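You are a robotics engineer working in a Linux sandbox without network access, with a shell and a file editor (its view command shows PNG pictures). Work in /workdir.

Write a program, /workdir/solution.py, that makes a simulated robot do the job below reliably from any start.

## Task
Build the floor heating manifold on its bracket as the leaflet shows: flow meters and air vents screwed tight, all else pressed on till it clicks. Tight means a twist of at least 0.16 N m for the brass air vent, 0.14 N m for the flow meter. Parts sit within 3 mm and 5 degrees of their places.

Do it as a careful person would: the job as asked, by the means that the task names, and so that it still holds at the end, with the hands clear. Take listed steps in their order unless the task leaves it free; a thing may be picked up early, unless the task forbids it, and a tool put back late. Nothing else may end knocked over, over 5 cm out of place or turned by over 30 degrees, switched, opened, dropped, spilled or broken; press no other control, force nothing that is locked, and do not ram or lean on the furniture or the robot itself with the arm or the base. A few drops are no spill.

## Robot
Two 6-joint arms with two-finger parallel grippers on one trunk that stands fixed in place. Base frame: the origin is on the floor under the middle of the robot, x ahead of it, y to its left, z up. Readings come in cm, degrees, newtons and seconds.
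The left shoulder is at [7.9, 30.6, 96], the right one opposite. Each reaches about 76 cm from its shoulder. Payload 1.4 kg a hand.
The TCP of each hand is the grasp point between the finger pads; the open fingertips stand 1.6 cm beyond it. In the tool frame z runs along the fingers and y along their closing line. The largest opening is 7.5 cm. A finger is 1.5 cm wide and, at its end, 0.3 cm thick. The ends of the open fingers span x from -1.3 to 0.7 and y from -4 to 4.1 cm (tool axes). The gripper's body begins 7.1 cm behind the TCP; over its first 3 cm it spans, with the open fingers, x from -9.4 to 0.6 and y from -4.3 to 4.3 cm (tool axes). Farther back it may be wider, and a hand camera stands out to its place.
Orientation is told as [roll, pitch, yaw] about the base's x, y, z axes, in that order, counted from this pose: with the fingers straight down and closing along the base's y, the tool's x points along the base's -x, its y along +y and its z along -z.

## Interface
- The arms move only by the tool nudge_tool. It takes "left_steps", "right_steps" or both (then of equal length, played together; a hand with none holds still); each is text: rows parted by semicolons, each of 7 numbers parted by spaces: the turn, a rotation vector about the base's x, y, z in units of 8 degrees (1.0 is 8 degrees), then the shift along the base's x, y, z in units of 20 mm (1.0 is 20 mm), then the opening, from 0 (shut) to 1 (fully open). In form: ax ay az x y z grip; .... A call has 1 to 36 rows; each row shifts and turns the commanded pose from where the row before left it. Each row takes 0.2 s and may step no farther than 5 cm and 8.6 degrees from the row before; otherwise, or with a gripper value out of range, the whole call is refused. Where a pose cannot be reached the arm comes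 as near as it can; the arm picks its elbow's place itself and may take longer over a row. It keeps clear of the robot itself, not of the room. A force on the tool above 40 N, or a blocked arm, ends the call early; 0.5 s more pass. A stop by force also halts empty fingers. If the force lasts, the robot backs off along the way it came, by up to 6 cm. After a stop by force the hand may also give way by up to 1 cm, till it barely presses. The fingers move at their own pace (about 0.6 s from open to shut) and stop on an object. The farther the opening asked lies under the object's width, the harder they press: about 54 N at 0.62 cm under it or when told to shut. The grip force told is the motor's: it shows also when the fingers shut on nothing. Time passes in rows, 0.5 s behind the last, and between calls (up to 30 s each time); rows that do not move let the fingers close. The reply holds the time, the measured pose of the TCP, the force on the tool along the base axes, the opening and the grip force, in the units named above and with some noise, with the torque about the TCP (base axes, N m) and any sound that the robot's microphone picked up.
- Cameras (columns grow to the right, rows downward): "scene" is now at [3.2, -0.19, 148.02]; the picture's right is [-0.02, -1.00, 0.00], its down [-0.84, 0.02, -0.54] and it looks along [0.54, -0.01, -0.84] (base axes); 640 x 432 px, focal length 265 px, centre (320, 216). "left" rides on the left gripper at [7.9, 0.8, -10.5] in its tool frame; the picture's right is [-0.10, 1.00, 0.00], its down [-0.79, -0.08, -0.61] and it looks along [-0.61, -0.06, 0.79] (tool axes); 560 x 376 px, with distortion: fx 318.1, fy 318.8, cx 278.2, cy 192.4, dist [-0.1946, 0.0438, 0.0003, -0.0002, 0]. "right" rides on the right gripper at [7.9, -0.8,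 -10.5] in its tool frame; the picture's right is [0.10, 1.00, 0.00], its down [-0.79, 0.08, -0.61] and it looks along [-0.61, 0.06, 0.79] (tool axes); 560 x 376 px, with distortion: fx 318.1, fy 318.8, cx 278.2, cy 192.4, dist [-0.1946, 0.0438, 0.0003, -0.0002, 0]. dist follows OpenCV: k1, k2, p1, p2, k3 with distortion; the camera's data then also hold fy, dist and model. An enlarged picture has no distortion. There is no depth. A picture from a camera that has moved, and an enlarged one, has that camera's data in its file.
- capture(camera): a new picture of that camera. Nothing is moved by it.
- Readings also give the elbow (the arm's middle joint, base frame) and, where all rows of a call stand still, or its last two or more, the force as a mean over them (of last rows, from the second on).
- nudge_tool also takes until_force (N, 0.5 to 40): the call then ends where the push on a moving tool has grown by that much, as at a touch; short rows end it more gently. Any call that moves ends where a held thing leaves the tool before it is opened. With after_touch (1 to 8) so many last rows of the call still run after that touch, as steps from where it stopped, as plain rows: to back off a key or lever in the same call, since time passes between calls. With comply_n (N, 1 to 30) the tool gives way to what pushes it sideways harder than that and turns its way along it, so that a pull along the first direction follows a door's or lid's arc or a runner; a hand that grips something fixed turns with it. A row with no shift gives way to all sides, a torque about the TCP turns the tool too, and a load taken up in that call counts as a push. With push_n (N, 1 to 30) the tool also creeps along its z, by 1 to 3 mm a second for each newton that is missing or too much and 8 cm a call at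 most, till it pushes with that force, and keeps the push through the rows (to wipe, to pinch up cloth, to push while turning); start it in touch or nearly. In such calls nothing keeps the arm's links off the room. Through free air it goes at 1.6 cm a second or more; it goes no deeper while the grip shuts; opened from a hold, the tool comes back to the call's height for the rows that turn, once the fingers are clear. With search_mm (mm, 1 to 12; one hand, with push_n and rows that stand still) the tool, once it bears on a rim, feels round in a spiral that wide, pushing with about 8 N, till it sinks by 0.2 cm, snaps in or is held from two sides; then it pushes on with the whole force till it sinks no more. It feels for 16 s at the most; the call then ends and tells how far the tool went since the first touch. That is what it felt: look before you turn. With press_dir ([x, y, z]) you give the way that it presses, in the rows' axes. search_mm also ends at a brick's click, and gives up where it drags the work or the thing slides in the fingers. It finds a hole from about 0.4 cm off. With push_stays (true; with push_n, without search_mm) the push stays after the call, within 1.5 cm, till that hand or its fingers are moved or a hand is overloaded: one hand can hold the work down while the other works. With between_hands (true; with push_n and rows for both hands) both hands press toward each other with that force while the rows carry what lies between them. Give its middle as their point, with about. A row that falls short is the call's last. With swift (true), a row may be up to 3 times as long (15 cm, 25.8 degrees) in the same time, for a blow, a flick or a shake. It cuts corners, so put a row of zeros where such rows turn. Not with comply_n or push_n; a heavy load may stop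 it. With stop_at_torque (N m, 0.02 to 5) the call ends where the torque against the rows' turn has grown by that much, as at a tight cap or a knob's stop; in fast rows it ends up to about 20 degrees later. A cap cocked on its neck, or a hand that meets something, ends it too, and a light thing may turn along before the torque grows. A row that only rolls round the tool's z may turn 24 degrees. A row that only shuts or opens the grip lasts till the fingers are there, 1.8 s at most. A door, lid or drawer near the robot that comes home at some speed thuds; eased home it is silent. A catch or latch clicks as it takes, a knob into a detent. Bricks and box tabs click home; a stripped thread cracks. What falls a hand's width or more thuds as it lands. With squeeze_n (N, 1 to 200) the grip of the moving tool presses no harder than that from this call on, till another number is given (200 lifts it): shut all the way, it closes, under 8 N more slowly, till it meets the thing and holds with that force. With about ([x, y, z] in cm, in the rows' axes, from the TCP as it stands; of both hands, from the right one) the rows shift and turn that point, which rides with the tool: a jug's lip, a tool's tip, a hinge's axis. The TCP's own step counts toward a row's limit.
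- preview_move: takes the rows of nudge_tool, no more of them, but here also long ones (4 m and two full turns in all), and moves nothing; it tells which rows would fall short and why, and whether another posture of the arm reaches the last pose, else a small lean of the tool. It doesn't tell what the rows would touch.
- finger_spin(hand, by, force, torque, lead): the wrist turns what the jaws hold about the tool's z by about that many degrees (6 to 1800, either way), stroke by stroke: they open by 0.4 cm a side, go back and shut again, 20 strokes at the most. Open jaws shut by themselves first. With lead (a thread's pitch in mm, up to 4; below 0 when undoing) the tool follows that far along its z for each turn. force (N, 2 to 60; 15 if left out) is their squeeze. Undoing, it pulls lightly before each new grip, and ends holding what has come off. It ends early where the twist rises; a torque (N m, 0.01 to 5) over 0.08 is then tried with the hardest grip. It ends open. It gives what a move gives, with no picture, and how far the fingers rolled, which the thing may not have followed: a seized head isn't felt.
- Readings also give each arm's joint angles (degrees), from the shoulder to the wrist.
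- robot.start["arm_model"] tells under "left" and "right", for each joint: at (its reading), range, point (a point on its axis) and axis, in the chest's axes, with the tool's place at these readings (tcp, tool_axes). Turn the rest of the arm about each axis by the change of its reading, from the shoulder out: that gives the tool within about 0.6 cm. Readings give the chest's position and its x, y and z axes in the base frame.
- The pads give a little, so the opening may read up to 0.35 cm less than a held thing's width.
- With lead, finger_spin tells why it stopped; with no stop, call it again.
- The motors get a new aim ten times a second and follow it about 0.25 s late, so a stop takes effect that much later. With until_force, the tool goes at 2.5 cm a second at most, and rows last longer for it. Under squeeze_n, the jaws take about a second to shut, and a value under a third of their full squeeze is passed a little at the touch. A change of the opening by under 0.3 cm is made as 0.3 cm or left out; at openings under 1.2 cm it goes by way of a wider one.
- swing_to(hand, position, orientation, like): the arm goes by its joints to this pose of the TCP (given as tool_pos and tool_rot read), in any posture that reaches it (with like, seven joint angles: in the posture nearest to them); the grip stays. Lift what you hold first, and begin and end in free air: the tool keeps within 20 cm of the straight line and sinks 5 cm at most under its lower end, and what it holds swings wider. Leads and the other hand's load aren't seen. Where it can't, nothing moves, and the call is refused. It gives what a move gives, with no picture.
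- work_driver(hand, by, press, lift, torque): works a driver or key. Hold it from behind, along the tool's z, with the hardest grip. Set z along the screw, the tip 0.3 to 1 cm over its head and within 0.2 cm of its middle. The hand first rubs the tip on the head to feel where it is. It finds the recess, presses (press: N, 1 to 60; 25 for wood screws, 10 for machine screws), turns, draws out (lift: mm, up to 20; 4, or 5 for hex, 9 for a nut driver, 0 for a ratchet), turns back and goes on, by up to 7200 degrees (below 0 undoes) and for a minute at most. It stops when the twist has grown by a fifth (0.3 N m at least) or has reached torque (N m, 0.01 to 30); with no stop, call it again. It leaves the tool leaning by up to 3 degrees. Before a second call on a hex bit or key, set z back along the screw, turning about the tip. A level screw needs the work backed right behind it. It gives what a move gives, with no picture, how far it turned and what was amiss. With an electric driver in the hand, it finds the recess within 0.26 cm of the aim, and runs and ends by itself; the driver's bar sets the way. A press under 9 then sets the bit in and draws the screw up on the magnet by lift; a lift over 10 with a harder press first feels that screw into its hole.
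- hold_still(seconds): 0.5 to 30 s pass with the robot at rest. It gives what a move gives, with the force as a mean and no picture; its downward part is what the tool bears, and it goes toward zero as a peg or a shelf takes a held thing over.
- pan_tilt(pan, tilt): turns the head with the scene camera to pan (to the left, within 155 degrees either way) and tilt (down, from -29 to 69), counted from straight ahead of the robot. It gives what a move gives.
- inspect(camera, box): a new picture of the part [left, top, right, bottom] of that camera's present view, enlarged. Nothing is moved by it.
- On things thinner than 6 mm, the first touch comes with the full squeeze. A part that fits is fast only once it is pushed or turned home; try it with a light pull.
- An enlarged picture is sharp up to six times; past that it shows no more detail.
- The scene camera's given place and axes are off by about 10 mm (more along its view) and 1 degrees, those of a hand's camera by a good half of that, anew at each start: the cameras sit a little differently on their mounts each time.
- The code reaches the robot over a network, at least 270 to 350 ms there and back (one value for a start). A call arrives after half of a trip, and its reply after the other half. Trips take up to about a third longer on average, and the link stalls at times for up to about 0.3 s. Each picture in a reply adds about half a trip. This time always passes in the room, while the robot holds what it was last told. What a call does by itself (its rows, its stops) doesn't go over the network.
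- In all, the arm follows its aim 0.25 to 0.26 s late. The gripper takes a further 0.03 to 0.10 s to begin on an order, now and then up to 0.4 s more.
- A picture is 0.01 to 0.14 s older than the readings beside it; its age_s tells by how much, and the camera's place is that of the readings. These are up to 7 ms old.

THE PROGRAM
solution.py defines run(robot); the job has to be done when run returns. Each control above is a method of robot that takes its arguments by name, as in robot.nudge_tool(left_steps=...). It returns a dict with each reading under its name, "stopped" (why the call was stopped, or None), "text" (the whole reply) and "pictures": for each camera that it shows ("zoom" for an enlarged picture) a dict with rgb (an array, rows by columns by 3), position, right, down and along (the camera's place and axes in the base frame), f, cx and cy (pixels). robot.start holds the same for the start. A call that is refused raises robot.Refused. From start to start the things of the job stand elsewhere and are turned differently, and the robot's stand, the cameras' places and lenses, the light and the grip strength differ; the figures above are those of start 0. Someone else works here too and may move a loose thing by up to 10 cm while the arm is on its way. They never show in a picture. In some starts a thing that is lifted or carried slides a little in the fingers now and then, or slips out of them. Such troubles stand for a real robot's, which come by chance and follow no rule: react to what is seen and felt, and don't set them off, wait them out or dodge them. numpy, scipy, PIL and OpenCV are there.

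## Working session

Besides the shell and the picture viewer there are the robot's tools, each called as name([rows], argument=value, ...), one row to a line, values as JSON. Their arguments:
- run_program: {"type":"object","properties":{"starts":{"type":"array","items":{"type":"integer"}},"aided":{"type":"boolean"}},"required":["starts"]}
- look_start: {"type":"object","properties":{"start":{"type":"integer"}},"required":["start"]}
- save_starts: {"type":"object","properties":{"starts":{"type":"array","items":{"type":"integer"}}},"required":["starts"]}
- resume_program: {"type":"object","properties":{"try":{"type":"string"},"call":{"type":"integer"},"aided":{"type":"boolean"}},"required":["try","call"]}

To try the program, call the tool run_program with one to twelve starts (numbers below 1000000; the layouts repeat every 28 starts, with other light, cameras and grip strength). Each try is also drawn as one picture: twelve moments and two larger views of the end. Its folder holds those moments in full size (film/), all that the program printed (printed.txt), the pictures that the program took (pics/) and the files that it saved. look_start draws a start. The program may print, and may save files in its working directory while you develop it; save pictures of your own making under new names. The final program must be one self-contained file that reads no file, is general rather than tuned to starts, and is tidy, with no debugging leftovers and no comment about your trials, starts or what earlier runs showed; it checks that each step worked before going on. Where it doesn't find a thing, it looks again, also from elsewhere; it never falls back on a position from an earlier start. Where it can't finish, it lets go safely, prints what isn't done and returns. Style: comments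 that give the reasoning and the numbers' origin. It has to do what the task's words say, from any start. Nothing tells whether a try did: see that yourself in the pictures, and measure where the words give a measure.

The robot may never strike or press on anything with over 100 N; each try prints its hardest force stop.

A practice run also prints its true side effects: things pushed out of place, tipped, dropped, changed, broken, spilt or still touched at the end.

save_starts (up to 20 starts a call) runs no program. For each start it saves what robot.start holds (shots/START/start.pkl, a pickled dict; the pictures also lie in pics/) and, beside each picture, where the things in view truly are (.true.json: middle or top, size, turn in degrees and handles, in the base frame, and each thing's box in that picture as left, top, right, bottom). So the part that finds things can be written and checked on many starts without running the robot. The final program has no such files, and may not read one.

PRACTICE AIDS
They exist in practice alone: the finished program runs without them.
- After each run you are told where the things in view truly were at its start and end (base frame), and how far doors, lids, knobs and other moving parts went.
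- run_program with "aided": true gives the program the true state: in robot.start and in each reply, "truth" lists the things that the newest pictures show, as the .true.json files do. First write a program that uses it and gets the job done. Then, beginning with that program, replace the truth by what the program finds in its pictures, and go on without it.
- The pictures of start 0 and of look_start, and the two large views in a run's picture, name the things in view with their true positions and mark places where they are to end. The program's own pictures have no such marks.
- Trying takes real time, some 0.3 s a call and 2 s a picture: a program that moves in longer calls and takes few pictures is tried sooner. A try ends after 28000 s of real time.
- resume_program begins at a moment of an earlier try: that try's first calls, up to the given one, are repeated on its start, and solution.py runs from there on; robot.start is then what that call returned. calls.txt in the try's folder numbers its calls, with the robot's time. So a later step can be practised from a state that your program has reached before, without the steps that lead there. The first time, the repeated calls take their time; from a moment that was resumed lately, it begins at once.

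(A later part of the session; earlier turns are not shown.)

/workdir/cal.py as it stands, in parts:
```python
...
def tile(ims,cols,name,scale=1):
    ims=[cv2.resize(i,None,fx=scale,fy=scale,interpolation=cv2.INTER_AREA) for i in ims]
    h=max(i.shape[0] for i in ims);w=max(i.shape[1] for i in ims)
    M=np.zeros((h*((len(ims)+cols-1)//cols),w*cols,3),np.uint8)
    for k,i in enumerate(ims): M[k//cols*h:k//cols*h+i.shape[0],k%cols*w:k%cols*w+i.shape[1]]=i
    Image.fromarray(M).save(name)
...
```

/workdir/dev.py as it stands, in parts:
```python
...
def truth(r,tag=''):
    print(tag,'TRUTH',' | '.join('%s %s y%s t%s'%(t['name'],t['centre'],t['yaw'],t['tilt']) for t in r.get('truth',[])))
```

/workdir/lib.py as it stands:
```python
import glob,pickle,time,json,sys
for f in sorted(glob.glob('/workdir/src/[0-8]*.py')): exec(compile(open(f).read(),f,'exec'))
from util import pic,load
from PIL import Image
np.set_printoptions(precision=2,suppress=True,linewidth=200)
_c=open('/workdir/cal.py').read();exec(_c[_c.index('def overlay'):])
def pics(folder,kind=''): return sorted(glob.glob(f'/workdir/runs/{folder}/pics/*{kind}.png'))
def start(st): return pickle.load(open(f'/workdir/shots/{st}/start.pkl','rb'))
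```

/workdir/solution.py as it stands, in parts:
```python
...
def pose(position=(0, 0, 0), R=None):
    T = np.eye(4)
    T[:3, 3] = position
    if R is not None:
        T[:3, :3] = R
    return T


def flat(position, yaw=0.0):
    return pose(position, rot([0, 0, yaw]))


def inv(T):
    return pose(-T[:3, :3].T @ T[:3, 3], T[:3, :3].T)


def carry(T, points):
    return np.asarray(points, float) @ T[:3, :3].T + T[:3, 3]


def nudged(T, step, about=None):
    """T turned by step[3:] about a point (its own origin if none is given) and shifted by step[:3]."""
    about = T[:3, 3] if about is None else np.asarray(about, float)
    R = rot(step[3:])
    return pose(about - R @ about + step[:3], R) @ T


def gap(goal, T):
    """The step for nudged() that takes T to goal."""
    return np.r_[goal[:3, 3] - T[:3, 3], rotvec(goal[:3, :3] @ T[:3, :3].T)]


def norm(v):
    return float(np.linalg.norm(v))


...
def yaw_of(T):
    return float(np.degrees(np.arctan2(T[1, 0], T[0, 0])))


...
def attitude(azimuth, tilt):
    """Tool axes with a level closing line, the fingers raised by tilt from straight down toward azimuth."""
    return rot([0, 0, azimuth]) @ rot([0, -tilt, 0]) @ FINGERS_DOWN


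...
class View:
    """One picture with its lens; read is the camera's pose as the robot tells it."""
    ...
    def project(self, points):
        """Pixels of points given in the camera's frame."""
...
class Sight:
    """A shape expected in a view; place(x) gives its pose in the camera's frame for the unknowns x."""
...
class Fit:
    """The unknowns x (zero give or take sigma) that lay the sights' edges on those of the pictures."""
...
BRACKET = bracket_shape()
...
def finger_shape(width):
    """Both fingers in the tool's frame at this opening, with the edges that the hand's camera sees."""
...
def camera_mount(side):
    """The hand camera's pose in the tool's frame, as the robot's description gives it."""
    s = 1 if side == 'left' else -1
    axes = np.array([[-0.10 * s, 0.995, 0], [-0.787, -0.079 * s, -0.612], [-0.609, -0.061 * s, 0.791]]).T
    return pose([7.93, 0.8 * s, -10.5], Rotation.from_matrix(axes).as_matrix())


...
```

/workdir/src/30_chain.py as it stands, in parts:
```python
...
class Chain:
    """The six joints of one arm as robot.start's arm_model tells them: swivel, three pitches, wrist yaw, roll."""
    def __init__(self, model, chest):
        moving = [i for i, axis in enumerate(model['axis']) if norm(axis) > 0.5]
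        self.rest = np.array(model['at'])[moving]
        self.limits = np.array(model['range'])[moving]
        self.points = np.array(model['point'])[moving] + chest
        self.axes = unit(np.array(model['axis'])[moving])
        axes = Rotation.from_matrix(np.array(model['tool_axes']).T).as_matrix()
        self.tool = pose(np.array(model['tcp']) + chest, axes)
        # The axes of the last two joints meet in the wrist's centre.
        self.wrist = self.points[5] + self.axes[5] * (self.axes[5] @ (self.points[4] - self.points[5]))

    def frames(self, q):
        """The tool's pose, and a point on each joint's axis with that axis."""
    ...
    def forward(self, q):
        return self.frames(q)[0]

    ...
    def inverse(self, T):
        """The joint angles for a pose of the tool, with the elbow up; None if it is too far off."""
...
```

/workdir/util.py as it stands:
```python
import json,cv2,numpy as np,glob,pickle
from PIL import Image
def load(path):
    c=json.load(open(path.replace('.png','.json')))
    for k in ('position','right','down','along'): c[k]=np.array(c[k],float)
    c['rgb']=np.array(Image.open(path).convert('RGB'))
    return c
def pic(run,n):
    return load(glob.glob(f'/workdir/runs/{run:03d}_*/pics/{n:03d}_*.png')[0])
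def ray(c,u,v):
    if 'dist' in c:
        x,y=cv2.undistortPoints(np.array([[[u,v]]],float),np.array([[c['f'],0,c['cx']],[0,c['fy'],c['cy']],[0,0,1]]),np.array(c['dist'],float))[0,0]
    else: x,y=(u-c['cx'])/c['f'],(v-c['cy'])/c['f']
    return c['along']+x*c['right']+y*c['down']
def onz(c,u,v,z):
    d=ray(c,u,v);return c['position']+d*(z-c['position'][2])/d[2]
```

View /workdir/tmp/m.png

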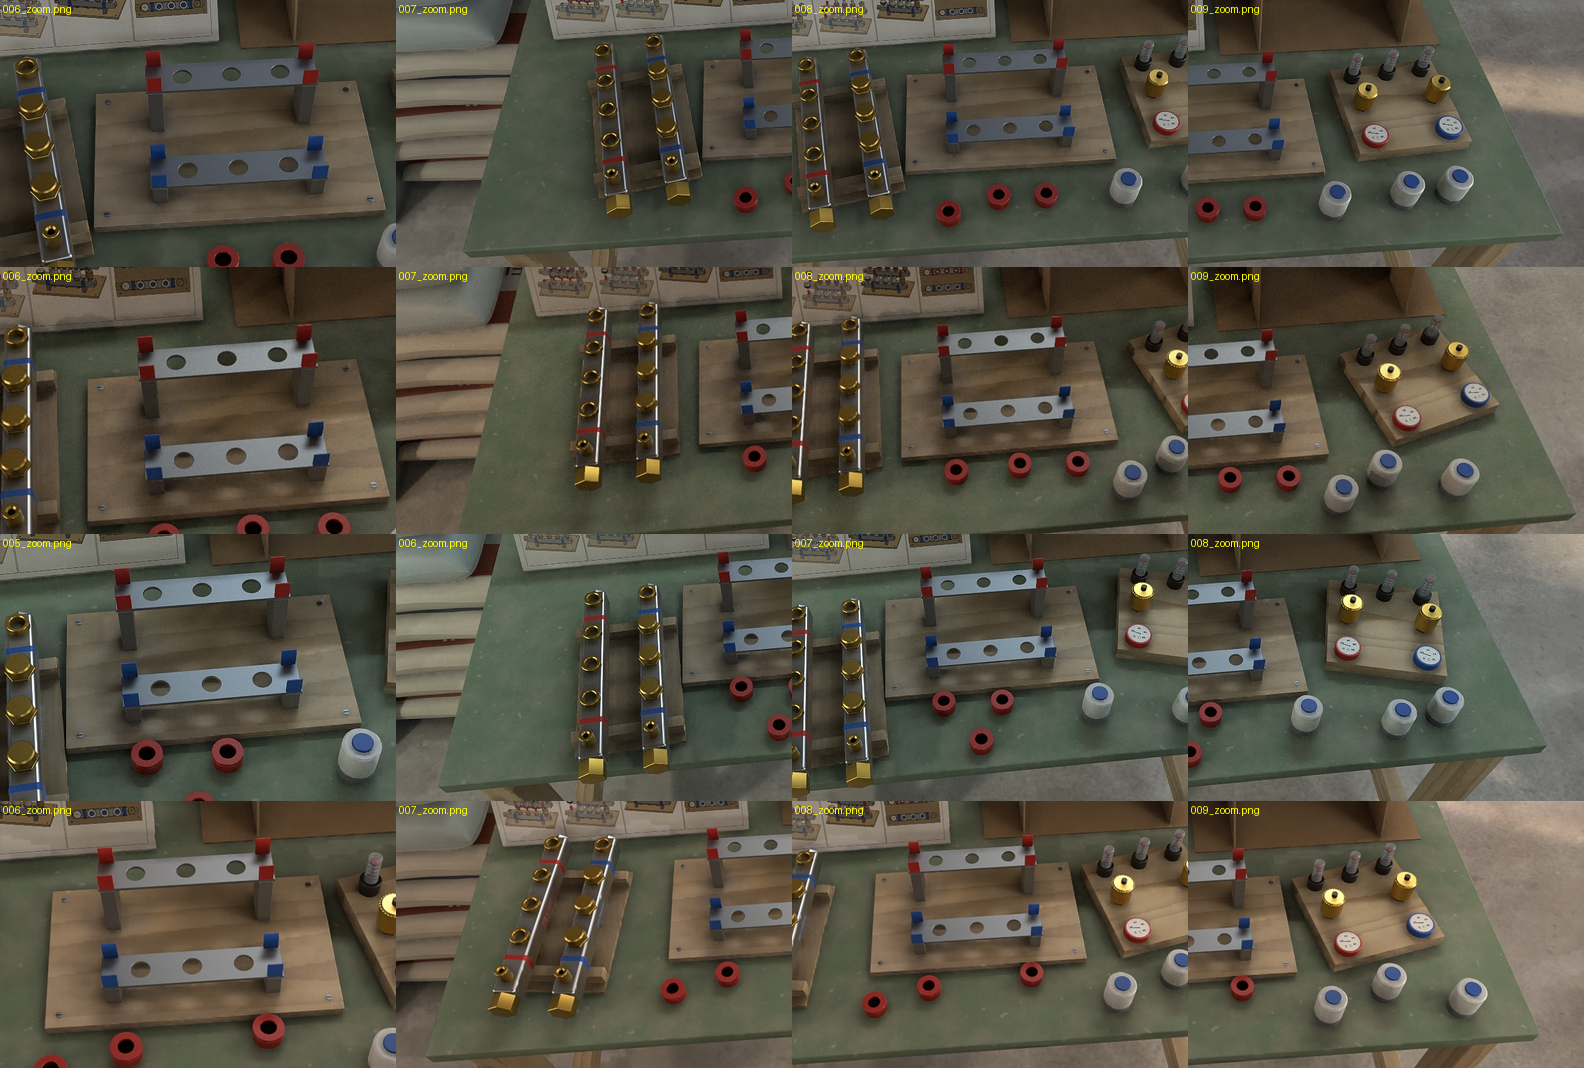

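```bash
cd /workdir; cat > src/40_arm.py <<'EOF'


# ---------------------------------------------------------------- moving an arm, and knowing where it truly is

OPENING = 7.5                                   # the gripper's largest opening
DRAG = np.array([0.08, 0.35, 0.15, 0.6, 0.55, 0.55])    # degrees that friction keeps each joint behind its aim
STIFFNESS = np.array([380., 380., 300., 10., 10., 10.])  # N m per radian with which each joint seeks its aim
DROOP = np.array([0, -0.012, 0, -0.04, 0, 0])   # degrees that the hand's weight bends a joint, per cm of lever
# What may differ between the read and the true pose, as standard deviations: the joints' zeros, their droop,
# the arm's stand, the hand on its wrist, and a rest that holds only near the posture where it was seen.
ERRORS = np.r_[0.7, 0.7, 0.7, 2.0, 2.0, 2.0, 0, 0.01, 0.01, 0.02, 0.02, 0,
               0.8, 0.8, 0.3, 0.4, 0.4, 0.8, 0.05, 0.05, 0.05, 0.2, 0.2, 0.2, 0.07, 0.07, 0.05, 0.15, 0.15, 0.15]


class Trouble(Exception):
    """A step did not go as meant; the text says what was seen."""


class Arm:
    """One arm with its hand and camera. Poses given to and by it are true ones, as far as its pictures have told."""

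    def __init__(self, robot, side):
        self.robot, self.side, self.reply = robot, side, robot.start
        self.chain = Chain(robot.start['arm_model'][side], np.array(robot.start['chest position']))
        self.aim = self.goal = self.joints()
        self.bias, self.way = np.zeros(6), np.zeros(6)
        self.opening, self.squeeze = self.width(), 200
        self.told_mount = inv(self.chain.forward(self.aim)) @ View(robot.start['pictures'][side]).read
        self.mount = camera_mount(side)
        self.errors, self.cov, self.seen_at = np.zeros(len(ERRORS)), np.diag(ERRORS ** 2), self.aim

    # ---- readings

    def joints(self):
        """The joint angles, which are read to 0.1 degree, refined by the TCP, which is read to 0.1 mm."""
        q = np.array(self.reply[self.side + '_joint angles'])[self.chain.moving]
        at = self.chain.forward(q)[:3, 3]
        return q + np.degrees(np.linalg.pinv(self.chain.levers(q, at)[:, :3].T)
                              @ (self.reply[self.side + '_tool_pos'] - at))

    def width(self):
        return self.reply[self.side + '_gripper_width']

    def force(self):
        return np.array(self.reply.get(self.side + '_mean force', self.reply[self.side + '_force']))

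    def here(self):
        return self.pose_at(self.joints())

    # ---- the true pose: a Kalman filter over ERRORS, fed by pictures of things that stand fixed

    def fading(self, q):
        """How much of each error carries over from the last picture's posture to q."""
        return np.r_[np.ones(len(ERRORS) - 6), np.full(6, np.exp(-norm(q - self.seen_at) / 60))]

    def pose_at(self, q, errors=None):
        zeros, droop, stand, wrist, rest = (self.errors * self.fading(q) if errors is None else errors).reshape(5, 6)
        T, points, axes = self.chain.frames(q)
        levers = np.cross(axes, carry(T, [-3, 0, -13]) - points)[:, 2]      # of the hand's centre of mass
        T = nudged(self.chain.forward(q + zeros + (DROOP + droop) * levers), stand, (55, 0, 80))
        return nudged(T @ nudged(np.eye(4), wrist), rest)

    def joints_for(self, T):
        """The joint readings at which the tool truly is at T; None if out of reach."""
        read, q = T, None
        for _ in range(4):
            q = self.chain.inverse(read)
            if q is None:
                return None
            read = nudged(read, gap(T, self.pose_at(q)))
        return self.chain.inverse(read)

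    def outlook(self, q):
        """The errors carried over to q, their covariance, and how the pose depends on them."""
        fading = self.fading(q)
        errors = self.errors * fading
        cov = self.cov * np.outer(fading, fading) + np.diag(ERRORS ** 2 * (1 - fading ** 2))
        T = self.pose_at(q, errors)
        slopes = np.array([gap(self.pose_at(q, errors + step), T) for step in 1e-3 * np.eye(len(errors))]).T / 1e-3
        return errors, cov, slopes

    def doubt(self, q):
        """The standard deviations of the true pose at q."""
        _, cov, slopes = self.outlook(q)
        return np.sqrt(np.diag(slopes @ cov @ slopes.T))

    def learn(self, q, T, noise):
        """Takes in that the tool was seen at T, with this covariance, when the joints read q."""
        errors, cov, slopes = self.outlook(q)
        gain = cov @ slopes.T @ np.linalg.inv(slopes @ cov @ slopes.T + noise)
        self.errors = errors + gain @ gap(T, self.pose_at(q, errors))
        self.cov, self.seen_at = cov - gain @ slopes @ cov, q

    def look(self):
        """A picture of the hand's camera, and the joint readings that belong to it."""
        view = View(self.robot.capture(camera=self.side)['pictures'][self.side])
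        return view, self.chain.inverse(view.read @ inv(self.told_mount))

    # ---- moving

    def send(self, aims, rest=0, **options):
        """Commands these joint angles, a row each, and then so many rows of rest; gives all that was said."""
        rows, T = [], self.chain.forward(self.aim)
        for aim in aims:
            step = gap(self.chain.forward(aim), T)
            parts = int(max(norm(step[:3]) / 4.9, norm(step[3:]) / 8.5)) + 1       # a row's limits
            rows += [np.r_[step[3:] / 8, step[:3] / 2] / parts] * parts
            self.aim, T = aim, self.chain.forward(aim)
        rows = [' '.join('%.5f' % v for v in (*row, self.opening / OPENING)) for row in rows + [np.zeros(6)] * rest]
        said = ''
        for i in range(0, len(rows), 36):
            self.reply = self.robot.nudge_tool(**{self.side + '_steps': ';'.join(rows[i:i + 36])},
                                               squeeze_n=self.squeeze, **options)
            said += self.reply['text']
            if self.reply['stopped']:
                # After a stop the command is where the tool is.
                self.aim = self.goal = self.joints()
                self.bias, self.way = np.zeros(6), np.zeros(6)
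                raise Trouble('%s arm %s' % (self.side, self.reply['stopped']))
        return said

    def follow(self, path, push=None, rest=2, **options):
        """Leads the joints along path, aiming ahead by their drag, and by what makes the tool push (N) at the end."""
        aims = []
        for q in path:
            self.way = np.clip(self.way + (q - self.goal) / 0.04, -1, 1)
            self.goal = q
            aims.append(q + self.bias + DRAG * self.way + self.strain(q, push))
        return self.send(aims, rest, **options)

    def strain(self, q, push):
        """How far beyond q the joints must aim for the tool to exert push = (force, point in the tool's frame)."""
        if push is None:
            return np.zeros(6)
        levers = self.chain.levers(q, carry(self.chain.forward(q), push[1]))[:, :3] / 100
        return np.degrees(levers @ push[0] / STIFFNESS)

    def paced(self, path_at, pace):
        """Rows along a path given from 0 to 1, with at most pace cm or twice that in degrees, easing in and out."""
        marks = [self.chain.forward(path_at(s)) for s in np.linspace(0, 1, 5)]
        length = sum(max(norm(step[:3]), norm(step[3:]) / 2) for step in map(gap, marks[1:], marks))
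        count = int(1.4 * length / pace) + 1
        share = np.arange(1, count + 1) / count
        return [path_at(s) for s in share - 0.4 * np.sin(2 * np.pi * share) / (2 * np.pi)]

    def within_reach(self, T):
        q = self.joints_for(T)
        if q is None or np.any(q < self.chain.limits[:, 0]) or np.any(q > self.chain.limits[:, 1]):
            raise Trouble('%s arm cannot reach %s' % (self.side, T[:3, 3].round(1)))
        return q

    def straight(self, goal, pace=2.0, start=None):
        """Joint angles for rows along the straight line to the goal."""
        start = self.pose_at(self.goal) if start is None else start
        step = gap(goal, start)
        return self.paced(lambda s: self.within_reach(nudged(start, s * step)), pace)

    def swing(self, q, pace=4.0, start=None):
        """Joint angles for rows that turn all joints evenly to q."""
        start = self.goal if start is None else start
        return self.paced(lambda s: start + s * (q - start), pace)

    def move(self, path, rest=2):
        """Follows a path through free air; what the joints then lack is sag, and is aimed off from then on."""
        self.follow(path, rest=rest)
        if rest:
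            self.bias = self.bias + 0.5 * (self.goal - self.joints())

    def hand(self, opening, squeeze=200):
        self.opening, self.squeeze = opening, squeeze
        return self.send([], rest=1)
EOF
sed -i 's/        moving = \[i for/        moving = self.moving = [i for/' src/30_chain.py
cat > devx.py <<'EOF'
import pickle,time,os
np.set_printoptions(precision=2,suppress=True,linewidth=200)
def zoomat(robot,name,view,P,k):
    u,v=view.project(carry(inv(view.read),P));w=view.width/k/2;h=view.height/k/2
    u=np.clip(u,w,view.width-w);v=np.clip(v,h,view.height-h)
    return robot.inspect(camera=name,box=[int(u-w),int(v-h),int(u+w),int(v+h)])
def said(t): return [l for l in t.split('\n') if l and not l.startswith(('left','right','chest','head','time','stops so'))]
def show(a,tag):
    r=a.reply;k=a.side
    print(tag,r['time'],'lag',a.goal-a.joints(),'p',a.here()[:3,3],r[k+'_tool_rot'],'F',a.force(),r[k+'_torque'],r[k+'_gripper_width'],r[k+'_finger_force'],said(r['text']) or '')
def fit_mount(a,view):
    M0=a.mount;F=Fit([Sight(view,finger_shape(a.width()),lambda x:nudged(inv(M0),x))],[.5,.5,.5,.6,.6,.6]);a.mount=inv(nudged(inv(M0),F.x));print('mount',round(F.support,2),F.x)
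def setup(robot):
    R=Arm(robot,'right');L=Arm(robot,'left')
    for a in (R,L): fit_mount(a,View(robot.start['pictures'][a.side]))
    L.move(L.swing(L.joints_for(pose([28,44,100],attitude(30,10)))),0);R.move(R.swing(R.joints_for(pose([25,-48,100],attitude(-40,10)))),0)
    robot.pan_tilt(pan=-5,tilt=55)
    v=View(robot.capture(camera='scene')['pictures']['scene'])
    z=View(zoomat(robot,'scene',v,[57,-4,77],v.width/v.focal[0]*2.0)['pictures']['zoom']);B0=flat([51,-4,74],0)
    F=Fit([Sight(z,BRACKET,lambda x:inv(z.read)@nudged(B0,np.r_[x[:2],0,0,0,x[2]]))],[3,3,3]);B0=nudged(B0,np.r_[F.x[:2],0,0,0,F.x[2]])
    F=Fit([Sight(z,BRACKET,lambda x:inv(z.read)@nudged(B0,x))],[1,1,1,.7,.7,1]);Bh=nudged(B0,F.x)
    B=flat([Bh[0,3],Bh[1,3],74],yaw_of(Bh));print('bracket',round(F.support,2),B[:3,3],yaw_of(B))
    return R,L,B,B@inv(Bh),v
def locate_arm(a,things,covers=()):
    v,q=a.look();T=a.pose_at(q);fs=finger_shape(a.width());sig=1.5*a.doubt(q)
    def cov(x,me): 
        C=inv(nudged(T,x)@a.mount)
        return [(fs,inv(a.mount),.1)]+[(s,inv(a.mount)@P,.15) for s,P in covers]+[(s,C@P,0) for s,P in things if s is not me]
    F=Fit([Sight(v,s,lambda x,P=P:inv(nudged(T,x)@a.mount)@P,lambda x,s=s:cov(x,s)) for s,P in things],sig)
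    print('  look',round(F.support,2),F.count,F.x,'sig',sig)
    if F.support>.45:a.learn(q,nudged(T,F.x),4*F.cov+np.diag([.02,.02,.02,.05,.05,.05])**2)
    return v,q
EOF
cat > exp.py <<'EOF'
def run(robot):
    R,L,B,E,v=setup(robot);log=[]
    R.opening=0
    for p,az,t in (([-7,-8,15],30,35),([0,-5,14],0,50),([10,-2.75,13],20,50)):
        R.move(R.swing(R.joints_for(B@pose(p,attitude(az,t)))),3);show(R,'at');locate_arm(R,[(BRACKET,B)])
    def rec(tag):
        show(R,tag);log.append(dict(tag=tag,aim=R.aim.copy(),q=R.joints(),F=R.force(),M=R.reply['right_torque']))
    for az in (20,55):
        T=B@pose([9.4,-2.75-(az>30)*.5,10.5],attitude(az,50))
        R.move(R.straight(nudged(T,[0,0,2,0,0,0])));R.move(R.straight(T,1));R.move([R.goal]);rec('above')
        T=nudged(T,[0,0,-.55,0,0,0]);R.follow(R.straight(T,.3));rec('touch');q=R.joints();base=R.aim.copy()
        tip=[.3,0,1.6]
        try:
          for F in ([3,1,-4],[4,1.4,-8],[3,1,-12],[1.5,.5,-12],[0,0,-12],[0,0,-17],[0,0,-22],[-2,0,-22],[-2,3,-22],[-2,-3,-22],[0,0,-27],[0,0,-32],[0,0,-15]):
            d=R.strain(q,(np.array(F),tip));a0=R.aim
            R.send([a0+(base+d-a0)*s for s in (.33,.67,1)],3);rec('push %s %s'%(F,d))
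          robot.capture(camera='right')
          a0=R.aim;R.send([a0+(base-a0)*s for s in (.33,.67,1)],1)
        except Trouble as e: print(e)
        R.move(R.straight(nudged(T,[0,0,3,0,0,0])));rec('up')
    pickle.dump(log,open('log.pkl','wb'))
EOF
cat > mk.sh <<'EOF'
#!/bin/bash
cd /workdir; cat src/[0-8]*.py devx.py exp.py > solution.py; python -m py_compile solution.py
EOF
chmod +x mk.sh; ./mk.sh
```

```text
(no output)
```

run_program(starts=[0], aided=true)

```text
start 0: the program crashed; ended at 0 s after 1 calls; force stops 0; side effects: none; picture: runs/012_start0/film.png
truly, at the start (base frame, cm): red flow bar middle [49.3, 28.2, 78.3], turned 23.0 degrees; blue return bar middle [52.4, 20.8, 78.3], turned 23.0 degrees; flow meter middle [68.7, -28.8, 78.6], turned -97.0 degrees; flow meter middle [68.0, -34.7, 78.6], turned -97.0 degrees; flow meter middle [67.2, -40.7, 78.6], turned -97.0 degrees; red locking collar middle [45.2, 4.8, 74.9], turned -81.0 degrees; red locking collar middle [41.5, -7.4, 74.9], turned -108.0 degrees; red locking collar middle [44.7, -14.5, 74.9], turned -66.0 degrees; brass air vent middle [62.7, -28.1, 78.3], turned -97.0 degrees; brass air vent middle [61.3, -40.0, 78.3], turned -97.0 degrees; white valve head middle [44.8, -20.9, 76.7], turned -63.0 degrees; white valve head middle [46.9, -34.9, 76.7], turned -100.0 degrees; white valve head middle [43.7, -44.6, 76.7], turned -88.0 degrees; red thermometer middle [56.2, -27.3, 75.8], turned -97.0 degrees; blue thermometer middle [54.8, -39.2, 75.8], turned -97.0 degrees; bar rest middle [51.5, 24.8, 75.3], turned -67.0 degrees
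truly, at the end (base frame, cm): red flow bar middle [49.3, 28.2, 78.3], turned 23.0 degrees; blue return bar middle [52.4, 20.8, 78.3], turned 23.0 degrees; flow meter middle [68.7, -28.8, 78.6], turned -97.0 degrees; flow meter middle [68.0, -34.7, 78.6], turned -97.0 degrees; flow meter middle [67.2, -40.7, 78.6], turned -97.0 degrees; red locking collar middle [45.2, 4.8, 74.9], turned -81.0 degrees; red locking collar middle [41.5, -7.4, 74.9], turned -108.0 degrees; red locking collar middle [44.7, -14.5, 74.9], turned -66.0 degrees; brass air vent middle [62.7, -28.1, 78.3], turned -97.0 degrees; brass air vent middle [61.3, -40.0, 78.3], turned -97.0 degrees; white valve head middle [44.8, -20.9, 76.7], turned -63.0 degrees; white valve head middle [46.9, -34.9, 76.7], turned -100.0 degrees; white valve head middle [43.7, -44.6, 76.7], turned -88.0 degrees; red thermometer middle [56.2, -27.3, 75.8], turned -97.0 degrees; blue thermometer middle [54.8, -39.2, 75.8], turned -97.0 degrees; bar rest middle [51.5, 24.8, 75.3], turned -67.0 degrees
mount 0.94 [ 0.24  0.24  0.32  0.04  0.5  -0.19]
mount 0.91 [ 0.34  0.1   0.44 -0.16 -0.19 -0.38]
Traceback (most recent call last):
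  File "solution.py", line 744, in run
    R,L,B,E,v=setup(robot);log=[]
              ~~~~~^^^^^^^
  File "solution.py", line 726, in setup
    L.move(L.swing(L.joints_for(pose([28,44,100],attitude(30,10)))),0);R.move(R.swing(R.joints_for(pose([25,-48,100],attitude(-40,10)))),0)
    ~~~~~~^^^^^^^^^^^^^^^^^^^^^^^^^^^^^^^^^^^^^^^^^^^^^^^^^^^^^^^^^^^^
  File "solution.py", line 704, in move
    self.follow(path, rest=rest)
    ~~~~~~~~~~~^^^^^^^^^^^^^^^^^
  File "solution.py", line 668, in follow
    return self.send(aims, rest, **options)
           ~~~~~~~~~^^^^^^^^^^^^^^^^^^^^^^^
  File "solution.py", line 651, in send
    self.reply = self.robot.nudge_tool(**{self.side + '_steps': ';'.join(rows[i:i + 36])},
                 ~~~~~~~~~~~~~~~~~~~~~^^^^^^^^^^^^^^^^^^^^^^^^^^^^^^^^^^^^^^^^^^^^^^^^^^^^
Refused: 1.00133 is not a number from 0 to 1
```

```bash
cd /workdir; sed -i 's/self.opening, self.squeeze = self.width(), 200/self.opening, self.squeeze = min(self.width(), OPENING), 200/' src/40_arm.py; ./mk.sh
```

```text
(no output)
```

run_program(starts=[0], aided=true)

```text
start 0: the program ran to its end; ended at 77 s after 41 calls; force stops 0; side effects: none; picture: runs/013_start0/film.png
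truly, at the start (base frame, cm): red flow bar middle [49.3, 28.2, 78.3], turned 23.0 degrees; blue return bar middle [52.4, 20.8, 78.3], turned 23.0 degrees; flow meter middle [68.7, -28.8, 78.6], turned -97.0 degrees; flow meter middle [68.0, -34.7, 78.6], turned -97.0 degrees; flow meter middle [67.2, -40.7, 78.6], turned -97.0 degrees; red locking collar middle [45.2, 4.8, 74.9], turned -81.0 degrees; red locking collar middle [41.5, -7.4, 74.9], turned -108.0 degrees; red locking collar middle [44.7, -14.5, 74.9], turned -66.0 degrees; brass air vent middle [62.7, -28.1, 78.3], turned -97.0 degrees; brass air vent middle [61.3, -40.0, 78.3], turned -97.0 degrees; white valve head middle [44.8, -20.9, 76.7], turned -63.0 degrees; white valve head middle [46.9, -34.9, 76.7], turned -100.0 degrees; white valve head middle [43.7, -44.6, 76.7], turned -88.0 degrees; red thermometer middle [56.2, -27.3, 75.8], turned -97.0 degrees; blue thermometer middle [54.8, -39.2, 75.8], turned -97.0 degrees; bar rest middle [51.5, 24.8, 75.3], turned -67.0 degrees
truly, at the end (base frame, cm): red flow bar middle [49.3, 28.2, 78.3], turned 23.0 degrees; blue return bar middle [52.4, 20.8, 78.3], turned 23.0 degrees; flow meter middle [68.7, -28.8, 78.6], turned -97.0 degrees; flow meter middle [68.0, -34.7, 78.6], turned -97.0 degrees; red locking collar middle [45.2, 4.8, 74.9], turned -81.0 degrees; red locking collar middle [41.5, -7.4, 74.9], turned -108.0 degrees; red locking collar middle [44.7, -14.5, 74.9], turned -66.0 degrees; brass air vent middle [62.7, -28.1, 78.3], turned -97.0 degrees; brass air vent middle [61.3, -40.0, 78.3], turned -97.0 degrees; white valve head middle [44.8, -20.9, 76.7], turned -63.0 degrees; white valve head middle [46.9, -34.9, 76.7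], turned -100.0 degrees; red thermometer middle [56.2, -27.3, 75.8], turned -97.0 degrees; drilled parts block middle [61.7, -34.0, 75.1], turned -97.0 degrees; wiring chart middle [84.0, -29.0, 87.2], turned 90.0 degrees; manifold leaflet middle [81.4, 15.9, 87.3], turned -98.0 degrees; bar rest middle [51.5, 24.8, 75.3], turned -67.0 degrees
, -49.5, 61.0] F [-1.51 -0.33  0.53] [-0.05, 0.02, -0.01] 0.0 40.4 
push [3, 1, -4] [-0.01  0.29  0.11 -0.55  1.65 -0.44] 53.2 lag [ 0.02 -0.08 -0.12  0.4  -0.35  0.62] p [62.8  -9.49 83.85] [-6.9, -49.6, 61.2] F [-1.68 -0.21  1.26] [0.0, 0.05, 0.04] 0.0 40.3 
push [4, 1.4, -8] [-0.01  0.62  0.34  1.37  2.85 -0.53] 55.1 lag [ 0.06 -0.07 -0.57  0.93 -0.34  0.01] p [62.74 -9.51 83.69] [-6.3, -49.8, 60.5] F [-2.72 -1.97  8.88] [0.01, -0.01, 0.04] 0.0 40.1 
push [3, 1, -12] [-0.01  1.    0.69  5.84  3.77 -0.29] 57.2 lag [-0.01 -0.32 -0.26  0.35 -0.36  0.01] p [62.62 -9.47 83.51] [-5.7, -49.4, 60.0] F [-1.74 -0.6  11.49] [0.06, 0.04, 0.01] 0.0 40.4 
push [1.5, 0.5, -12] [-0.01  1.03  0.78  7.71  3.48 -0.03] 59.2 lag [ 0.01 -0.35 -0.31  0.03 -0.26  0.01] p [62.48 -9.5  83.39] [-5.2, -49.2, 59.7] F [-0.78 -0.32 12.55] [0.07, -0.04, -0.02] 0.0 40.7 
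push [0, 0, -12] [0.   1.06 0.86 9.58 3.19 0.23] 61.1 lag [ 0.13 -0.51  0.07 -0.52 -0.24 -0.09] p [62.48 -9.62 83.36] [-4.7, -49.0, 59.2] F [ 0.16  0.58 10.98] [0.1, -0.07, -0.04] 0.0 40.4 
push [0, 0, -17] [ 0.    1.5   1.23 13.58  4.52  0.33] 63.1 lag [ 0.09 -0.69 -0.07 -0.83 -0.27 -0.08] p [62.26 -9.63 83.03] [-4.0, -48.5, 58.7] F [ 1.79  0.81 17.  ] [0.1, -0.11, -0.05] 0.0 41.0 
push [0, 0, -22] [ 0.    1.94  1.59 17.57  5.85  0.43] 65.2 lag [ 0.11 -1.01  0.43 -1.76 -0.26 -0.09] p [62.13 -9.69 82.83] [-3.3, -48.0, 58.1] F [ 3.77  1.32 21.34] [0.22, -0.11, 0.0] 0.0 40.3 
push [-2, 0, -22] [ 0.06  1.98  1.69 19.87  4.87  0.88] 67.1 lag [-0.12 -0.87  0.04 -1.43 -0.16 -0.18] p [61.98 -9.46 82.8 ] [-3.2, -48.1, 58.3] F [ 6.86  2.3  21.15] [0.15, -0.16, -0.01] 0.0 40.3 
push [-2, 3, -22] [ 0.32  1.97  1.65 18.96  2.19  1.32] 69.1 lag [-0.11 -0.91  0.05 -1.34  0.34 -0.19] p [61.94 -9.33 82.83] [-2.8, -48.4, 58.3] F [ 6.38  0.24 19.9 ] [0.12, -0.19, -0.12] 0.0 40.3 
push [-2, -3, -22] [-0.19  2.    1.74 20.78  7.55  0.43] 71.1 lag [ 0.12 -1.09  0.44 -1.92 -0.45 -0.08] p [62.09 -9.76 82.71] [-3.1, -47.7, 57.8] F [ 3.72  2.53 21.91] [0.27, -0.2, 0.08] 0.0 40.3 
push [0, 0, -27] [ 0.    2.38  1.95 21.57  7.18  0.53] 73.1 lag [-0.01 -1.52  0.4  -2.   -0.67 -0.08] p [61.93 -9.73 82.22] [-2.8, -47.2, 57.7] F [ 5.54  3.09 22.51] [0.24, -0.2, 0.03] 0.0 40.4 
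right arm stopped in row 6 (right hand): the arm was blocked (hand on something outside); the commanded pose is now the measured one
up 76.9 lag [ 0.17 -0.56 -0.94 -1.58  0.04 -0.19] p [61.66 -9.78 85.49] [-2.1, -47.6, 57.3] F [ 1.27  0.5  -0.52] [-0.01, 0.03, 0.05] 0.0 40.7
```

```bash
cd /workdir; cat $(ls -d runs/* | tail -1)/printed.txt | cut -c1-260
```

```text
mount 0.94 [ 0.24  0.24  0.32  0.04  0.5  -0.19]
mount 0.91 [ 0.34  0.1   0.44 -0.16 -0.19 -0.38]
bracket 0.88 [53.26 -6.11 74.  ] -0.10326777338063191
at 11.4 lag [-0.21 -0.35  0.19 -0.03 -0.03 -0.02] p [ 46.23 -13.94  88.85] [-0.2, -35.4, 30.2] F [-0.35  0.13  0.87] [0.01, 0.01, -0.02] 0.0 40.5 
  look 0.8 1011 [ 0.47  0.13  0.12  2.45  1.52 -1.89] sig [1.83 1.72 1.3  3.08 3.5  3.41]
at 14.6 lag [ 0.08 -0.04 -0.2   0.23  0.03  0.18] p [ 53.24 -11.19  87.89] [-4.4, -51.2, 4.5] F [-1.75 -1.07  0.33] [0.02, 0.06, 0.03] 0.0 40.6 
  look 0.83 1005 [ 0.14 -0.06 -0.1  -0.03  0.15  0.28] sig [0.17 0.21 0.16 0.56 0.47 0.31]
at 17.3 lag [ 0.14  0.03 -0.04 -0.07 -0.11  0.07] p [63.28 -9.06 86.99] [-5.1, -51.0, 24.6] F [-2.42 -1.11 -0.03] [0.01, -0.05, -0.04] 0.0 40.7 
  look 0.84 923 [ 0.04  0.11  0.16  0.06 -0.16  0.19] sig [0.13 0.18 0.21 0.25 0.32 0.26]
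above 22.5 lag [-0.03  0.04 -0.42  0.52 -0.08 -0.05] p [62.61 -8.88 84.4 ] [-4.9, -51.1, 24.4] F [0.4  0.08 0.45] [-0.02, 0.0, 0.02] 0.0 40.4 
touch 24.3 lag [ 0.    0.14 -0.06  0.11 -0.09 -0.05] p [62.69 -8.88 84.08] [-4.9, -51.2, 24.4] F [-0.41 -0.42  0.84] [-0.03, 0.03, 0.05] 0.0 40.3 
push [3, 1, -4] [-0.01  0.3   0.12  0.35 -0.11  0.03] 26.3 lag [-0.02 -0.25  0.15  0.12 -0.08 -0.15] p [62.71 -8.84 83.83] [-4.8, -51.0, 24.3] F [-1.75 -0.83  2.21] [0.0, 0.03, 0.03] 0.0 40.5 
push [4, 1.4, -8] [-0.01  0.63  0.36  3.04 -0.31  0.09] 28.3 lag [-0.04 -0.26 -0.01  0.08 -0.11 -0.24] p [62.61 -8.85 83.7 ] [-4.7, -50.9, 24.2] F [-4.42 -1.91  8.81] [0.04, 0.01, 0.07] 0.0 40.2 
push [3, 1, -12] [-0.01  1.01  0.73  8.16 -0.4   0.14] 30.3 lag [-0.09 -0.41  0.24 -0.8  -0.09 -0.35] p [62.4  -8.86 83.48] [-4.5, -50.0, 24.0] F [ 1.28 -0.05  9.33] [0.04, -0.1, 0.04] 0.0 40.3 
push [1.5, 0.5, -12] [-0.01  1.04  0.82  9.94 -0.41  0.16] 32.3 lag [-0.14 -0.33 -0.04 -0.58 -0.08 -0.35] p [62.33 -8.83 83.44] [-4.5, -50.0, 24.0] F [ 2.4   0.44 10.88] [0.07, -0.08, 0.05] 0.0 40.5 
push [0, 0, -12] [ 0.    1.07  0.91 11.72 -0.43  0.17] 34.3 lag [ 0.   -0.31 -0.12 -0.58  0.01 -0.35] p [62.34 -8.96 83.4 ] [-4.4, -50.0, 23.8] F [ 4.69  1.61 10.07] [0.07, -0.12, -0.03] 0.0 40.2 
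push [0, 0, -17] [ 0.    1.52  1.29 16.61 -0.61  0.25] 36.3 lag [-0.03 -0.43 -0.38 -0.91  0.09 -0.34] p [62.07 -9.   83.03] [-4.2, -49.3, 23.8] F [ 6.09  2.18 12.92] [0.07, -0.2, -0.01] 0.0 41.0 
push [0, 0, -22] [ 0.    1.96  1.67 21.49 -0.79  0.32] 38.3 lag [-0.04 -0.5  -0.47 -1.11  0.19 -0.44] p [61.93 -9.01 82.84] [-4.1, -48.9, 23.8] F [10.18  3.51 16.13] [0.05, -0.21, 0.02] 0.0 40.7 
right arm stopped in row 6 (right hand): the arm was blocked (hand on something outside); the commanded pose is now the measured one
up 42.3 lag [-0.04 -0.36 -0.28 -1.73 -0.09 -0.15] p [61.93 -9.13 85.95] [-4.6, -48.6, 24.1] F [-0.1   0.12 -1.28] [0.0, -0.01, -0.02] 0.0 40.2 
above 49.4 lag [-0.12 -0.09 -0.71  0.46 -0.46  0.81] p [62.52 -9.46 84.03] [-6.6, -49.2, 61.2] F [0.87 0.06 0.43] [0.01, 0.01, -0.02] 0.0 40.7 
touch 51.2 lag [-0.08  0.25 -0.29 -0.06 -0.24  0.51] p [62.58 -9.41 83.99] [-6.4, -49.5, 61.0] F [-1.51 -0.33  0.53] [-0.05, 0.02, -0.01] 0.0 40.4 
push [3, 1, -4] [-0.01  0.29  0.11 -0.55  1.65 -0.44] 53.2 lag [ 0.02 -0.08 -0.12  0.4  -0.35  0.62] p [62.8  -9.49 83.85] [-6.9, -49.6, 61.2] F [-1.68 -0.21  1.26] [0.0, 0.05, 0.04] 0.0 40.3 
push [4, 1.4, -8] [-0.01  0.62  0.34  1.37  2.85 -0.53] 55.1 lag [ 0.06 -0.07 -0.57  0.93 -0.34  0.01] p [62.74 -9.51 83.69] [-6.3, -49.8, 60.5] F [-2.72 -1.97  8.88] [0.01, -0.01, 0.04] 0.0 40.1 
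push [3, 1, -12] [-0.01  1.    0.69  5.84  3.77 -0.29] 57.2 lag [-0.01 -0.32 -0.26  0.35 -0.36  0.01] p [62.62 -9.47 83.51] [-5.7, -49.4, 60.0] F [-1.74 -0.6  11.49] [0.06, 0.04, 0.01] 0.0 40.4 
push [1.5, 0.5, -12] [-0.01  1.03  0.78  7.71  3.48 -0.03] 59.2 lag [ 0.01 -0.35 -0.31  0.03 -0.26  0.01] p [62.48 -9.5  83.39] [-5.2, -49.2, 59.7] F [-0.78 -0.32 12.55] [0.07, -0.04, -0.02] 0.0 40.7 
push [0, 0, -12] [0.   1.06 0.86 9.58 3.19 0.23] 61.1 lag [ 0.13 -0.51  0.07 -0.52 -0.24 -0.09] p [62.48 -9.62 83.36] [-4.7, -49.0, 59.2] F [ 0.16  0.58 10.98] [0.1, -0.07, -0.04] 0.0 40.4 
push [0, 0, -17] [ 0.    1.5   1.23 13.58  4.52  0.33] 63.1 lag [ 0.09 -0.69 -0.07 -0.83 -0.27 -0.08] p [62.26 -9.63 83.03] [-4.0, -48.5, 58.7] F [ 1.79  0.81 17.  ] [0.1, -0.11, -0.05] 0.0 41.0 
push [0, 0, -22] [ 0.    1.94  1.59 17.57  5.85  0.43] 65.2 lag [ 0.11 -1.01  0.43 -1.76 -0.26 -0.09] p [62.13 -9.69 82.83] [-3.3, -48.0, 58.1] F [ 3.77  1.32 21.34] [0.22, -0.11, 0.0] 0.0 40.3 
push [-2, 0, -22] [ 0.06  1.98  1.69 19.87  4.87  0.88] 67.1 lag [-0.12 -0.87  0.04 -1.43 -0.16 -0.18] p [61.98 -9.46 82.8 ] [-3.2, -48.1, 58.3] F [ 6.86  2.3  21.15] [0.15, -0.16, -0.01] 0.0 40.3 
push [-2, 3, -22] [ 0.32  1.97  1.65 18.96  2.19  1.32] 69.1 lag [-0.11 -0.91  0.05 -1.34  0.34 -0.19] p [61.94 -9.33 82.83] [-2.8, -48.4, 58.3] F [ 6.38  0.24 19.9 ] [0.12, -0.19, -0.12] 0.0 40.3 
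push [-2, -3, -22] [-0.19  2.    1.74 20.78  7.55  0.43] 71.1 lag [ 0.12 -1.09  0.44 -1.92 -0.45 -0.08] p [62.09 -9.76 82.71] [-3.1, -47.7, 57.8] F [ 3.72  2.53 21.91] [0.27, -0.2, 0.08] 0.0 40.3 
push [0, 0, -27] [ 0.    2.38  1.95 21.57  7.18  0.53] 73.1 lag [-0.01 -1.52  0.4  -2.   -0.67 -0.08] p [61.93 -9.73 82.22] [-2.8, -47.2, 57.7] F [ 5.54  3.09 22.51] [0.24, -0.2, 0.03] 0.0 40.4 
right arm stopped in row 6 (right hand): the arm was blocked (hand on something outside); the commanded pose is now the measured one
up 76.9 lag [ 0.17 -0.56 -0.94 -1.58  0.04 -0.19] p [61.66 -9.78 85.49] [-2.1, -47.6, 57.3] F [ 1.27  0.5  -0.52] [-0.01, 0.03, 0.05] 0.0 40.7 
```

```bash
cd /workdir; cat > t5.py <<'EOF'
from lib import *
S=start(0);C=Chain(S['arm_model']['right'],np.array(S['chest position']))
L=pickle.load(open('runs/013_start0/log.pkl','rb'));A=[];B=[];Q=[];G=[]
for l in L:
    if l['tag']=='touch': base=l['aim'];q0=l['q'];G.append(0)
    if l['tag'].startswith('push') and l['F'][2]>8:
        J=C.levers(l['q'],C.forward(l['q'])[:3,3]);J[:,:3]/=100
        tau=-J@np.r_[l['F'],l['M']];A.append(np.r_[np.radians(l['aim']-base),len(G)]);B.append(tau);Q.append(np.radians(l['aim']-l['q']));print(l['aim']-base,l['aim']-l['q'],tau)
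A=np.array(A);B=np.array(B);Q=np.array(Q)
for j in range(6):
    c=np.linalg.lstsq(np.c_[A[:,j],A[:,6]==1,A[:,6]==2],B[:,j],rcond=None)[0];d=np.linalg.lstsq(np.c_[Q[:,j],np.ones(len(Q))],B[:,j],rcond=None)[0];print(j,c,d)
EOF
python t5.py
```

```text
[-0.01  0.63  0.36  3.04 -0.31  0.09] [ 0.01  0.54  0.31  2.78 -0.05  0.49] [ 0.07  4.55  1.98  0.51 -0.03  0.04]
[-0.01  1.01  0.73  8.16 -0.4   0.14] [-0.05  0.77  0.92  7.03 -0.13  0.44] [ 0.26  5.64  4.03  1.78 -0.1   0.06]
[-0.01  1.04  0.82  9.94 -0.41  0.16] [-0.09  0.88  0.74  9.02 -0.13  0.45] [ 0.21  6.67  4.98  2.25 -0.06  0.04]
[ 0.    1.07  0.91 11.72 -0.43  0.17] [ 0.06  0.93  0.75 10.81 -0.06  0.47] [ 0.12  6.54  5.47  2.64 -0.07 -0.01]
[ 0.    1.52  1.29 16.61 -0.61  0.25] [ 0.02  1.25  0.88 15.36 -0.16  0.54] [ 0.08  8.43  7.07  3.42 -0.08  0.02]
[ 0.    1.96  1.67 21.49 -0.79  0.32] [ 0.02  1.63  1.16 20.04 -0.24  0.52] [ 0.17 10.81  9.58  4.72 -0.1   0.07]
[-0.01  0.62  0.34  1.37  2.85 -0.53] [-0.32  0.55 -0.69  0.18  0.91  0.42] [0.51 4.78 2.42 0.58 0.33 0.01]
[-0.01  1.    0.69  5.84  3.77 -0.29] [-0.4   0.68 -0.03  4.06  1.83  0.67] [-0.03  6.39  3.68  1.12  0.59 -0.06]
[-0.01  1.03  0.78  7.71  3.48 -0.03] [-0.37  0.68  0.01  5.61  1.63  0.93] [ 0.04  7.18  4.42  1.51  0.58 -0.01]
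[0.   1.06 0.86 9.58 3.19 0.23] [-0.24  0.56  0.48  6.93  1.36  1.09] [-0.25  6.45  4.19  1.56  0.57 -0.01]
[ 0.    1.5   1.23 13.58  4.52  0.33] [-0.28  0.82  0.7  10.62  2.66  1.19] [-0.04 10.13  6.85  2.65  0.73  0.07]
[ 0.    1.94  1.59 17.57  5.85  0.43] [-0.26  0.93  1.56 13.69  4.    1.28] [ 0.03 12.88  8.99  3.58  0.97  0.11]
[ 0.06  1.98  1.69 19.87  4.87  0.88] [-0.42  1.11  1.27 16.31  3.11  1.63] [ 0.15 13.21  9.88  4.24  0.8   0.25]
[ 0.32  1.97  1.65 18.96  2.19  1.32] [-0.16  1.06  1.24 15.5   0.94  2.08] [ 1.32 12.38  9.16  3.9   0.4   0.24]
[-0.19  2.    1.74 20.78  7.55  0.43] [-0.44  0.91  1.72 16.73  5.5   1.28] [-0.73 13.33  9.35  3.79  1.25  0.16]
[ 0.    2.38  1.95 21.57  7.18  0.53] [-0.38  0.87  1.88 17.44  4.92  1.39] [-0.62 13.91 10.07  4.21  1.16  0.19]
0 [225.79   0.17  -0.03] [51.21  0.27]
1 [322.07   0.34   1.36] [366.16   3.3 ]
2 [310.85   0.28   0.11] [204.33   3.51]
3 [11.61  0.16 -0.06] [13.1   0.19]
4 [ 9.51  0.01 -0.02] [13.81  0.04]
5 [10.48  0.    0.03] [ 8.32 -0.06]
```

```bash
cd /workdir; cat > t6.py <<'EOF'
from lib import *
np.set_printoptions(precision=2,formatter={'float':'{:5.2f}'.format})
print([ (t['name'],t['size']) for t in pickle.load(open('runs/011_start8/truth.pkl','rb')) if 'block' in t['name'] or 'rest' in t['name']], [(t['name'],t['size']) for t in json.load(open('shots/8/pics/000_scene.true.json'))['things'] if 'block' in t['name']])
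ims=[]
for st in (1,3,7,9):
    for p in pics(f'011_start{st}','zoom')[1::2]:
        v=View(load(p));c=v.smooth+4;R,G,B=np.log(c).transpose(2,0,1);L=np.log(c.mean(2));L=L-np.median(L)
        sg=lambda x,w:1/(1+np.exp(-x/w))
        red=sg(R-np.maximum(G,B)-.55,.08);blue=sg(B-R-.5,.07)*sg(B-G-.2,.05);brass=sg(G-B-.62,.08)*sg(R-G-.05,.04)*sg(.6-(R-G),.06)
        white=sg(L-.25,.08)*sg(.27-(np.log(c.max(2)/c.min(2))),.04);black=sg(-.6-L,.1)*sg(.45-(np.log(c.max(2)/c.min(2))),.06)
        im=60+red[...,None]*[195,-60,-60]+blue[...,None]*[-60,0,195]+brass[...,None]*[195,160,-60]+white[...,None]*[195,195,195]+black[...,None]*[-60,-60,-60]
        ims.append(np.clip(im,0,255).astype(np.uint8))
tile(ims,4,'tmp/a.png',.6)
EOF
python t6.py
```

```text
[('bar rest', [15.0, 22.0, 2.6])] [('drilled parts block', [18.0, 17.5, 2.2])]
```

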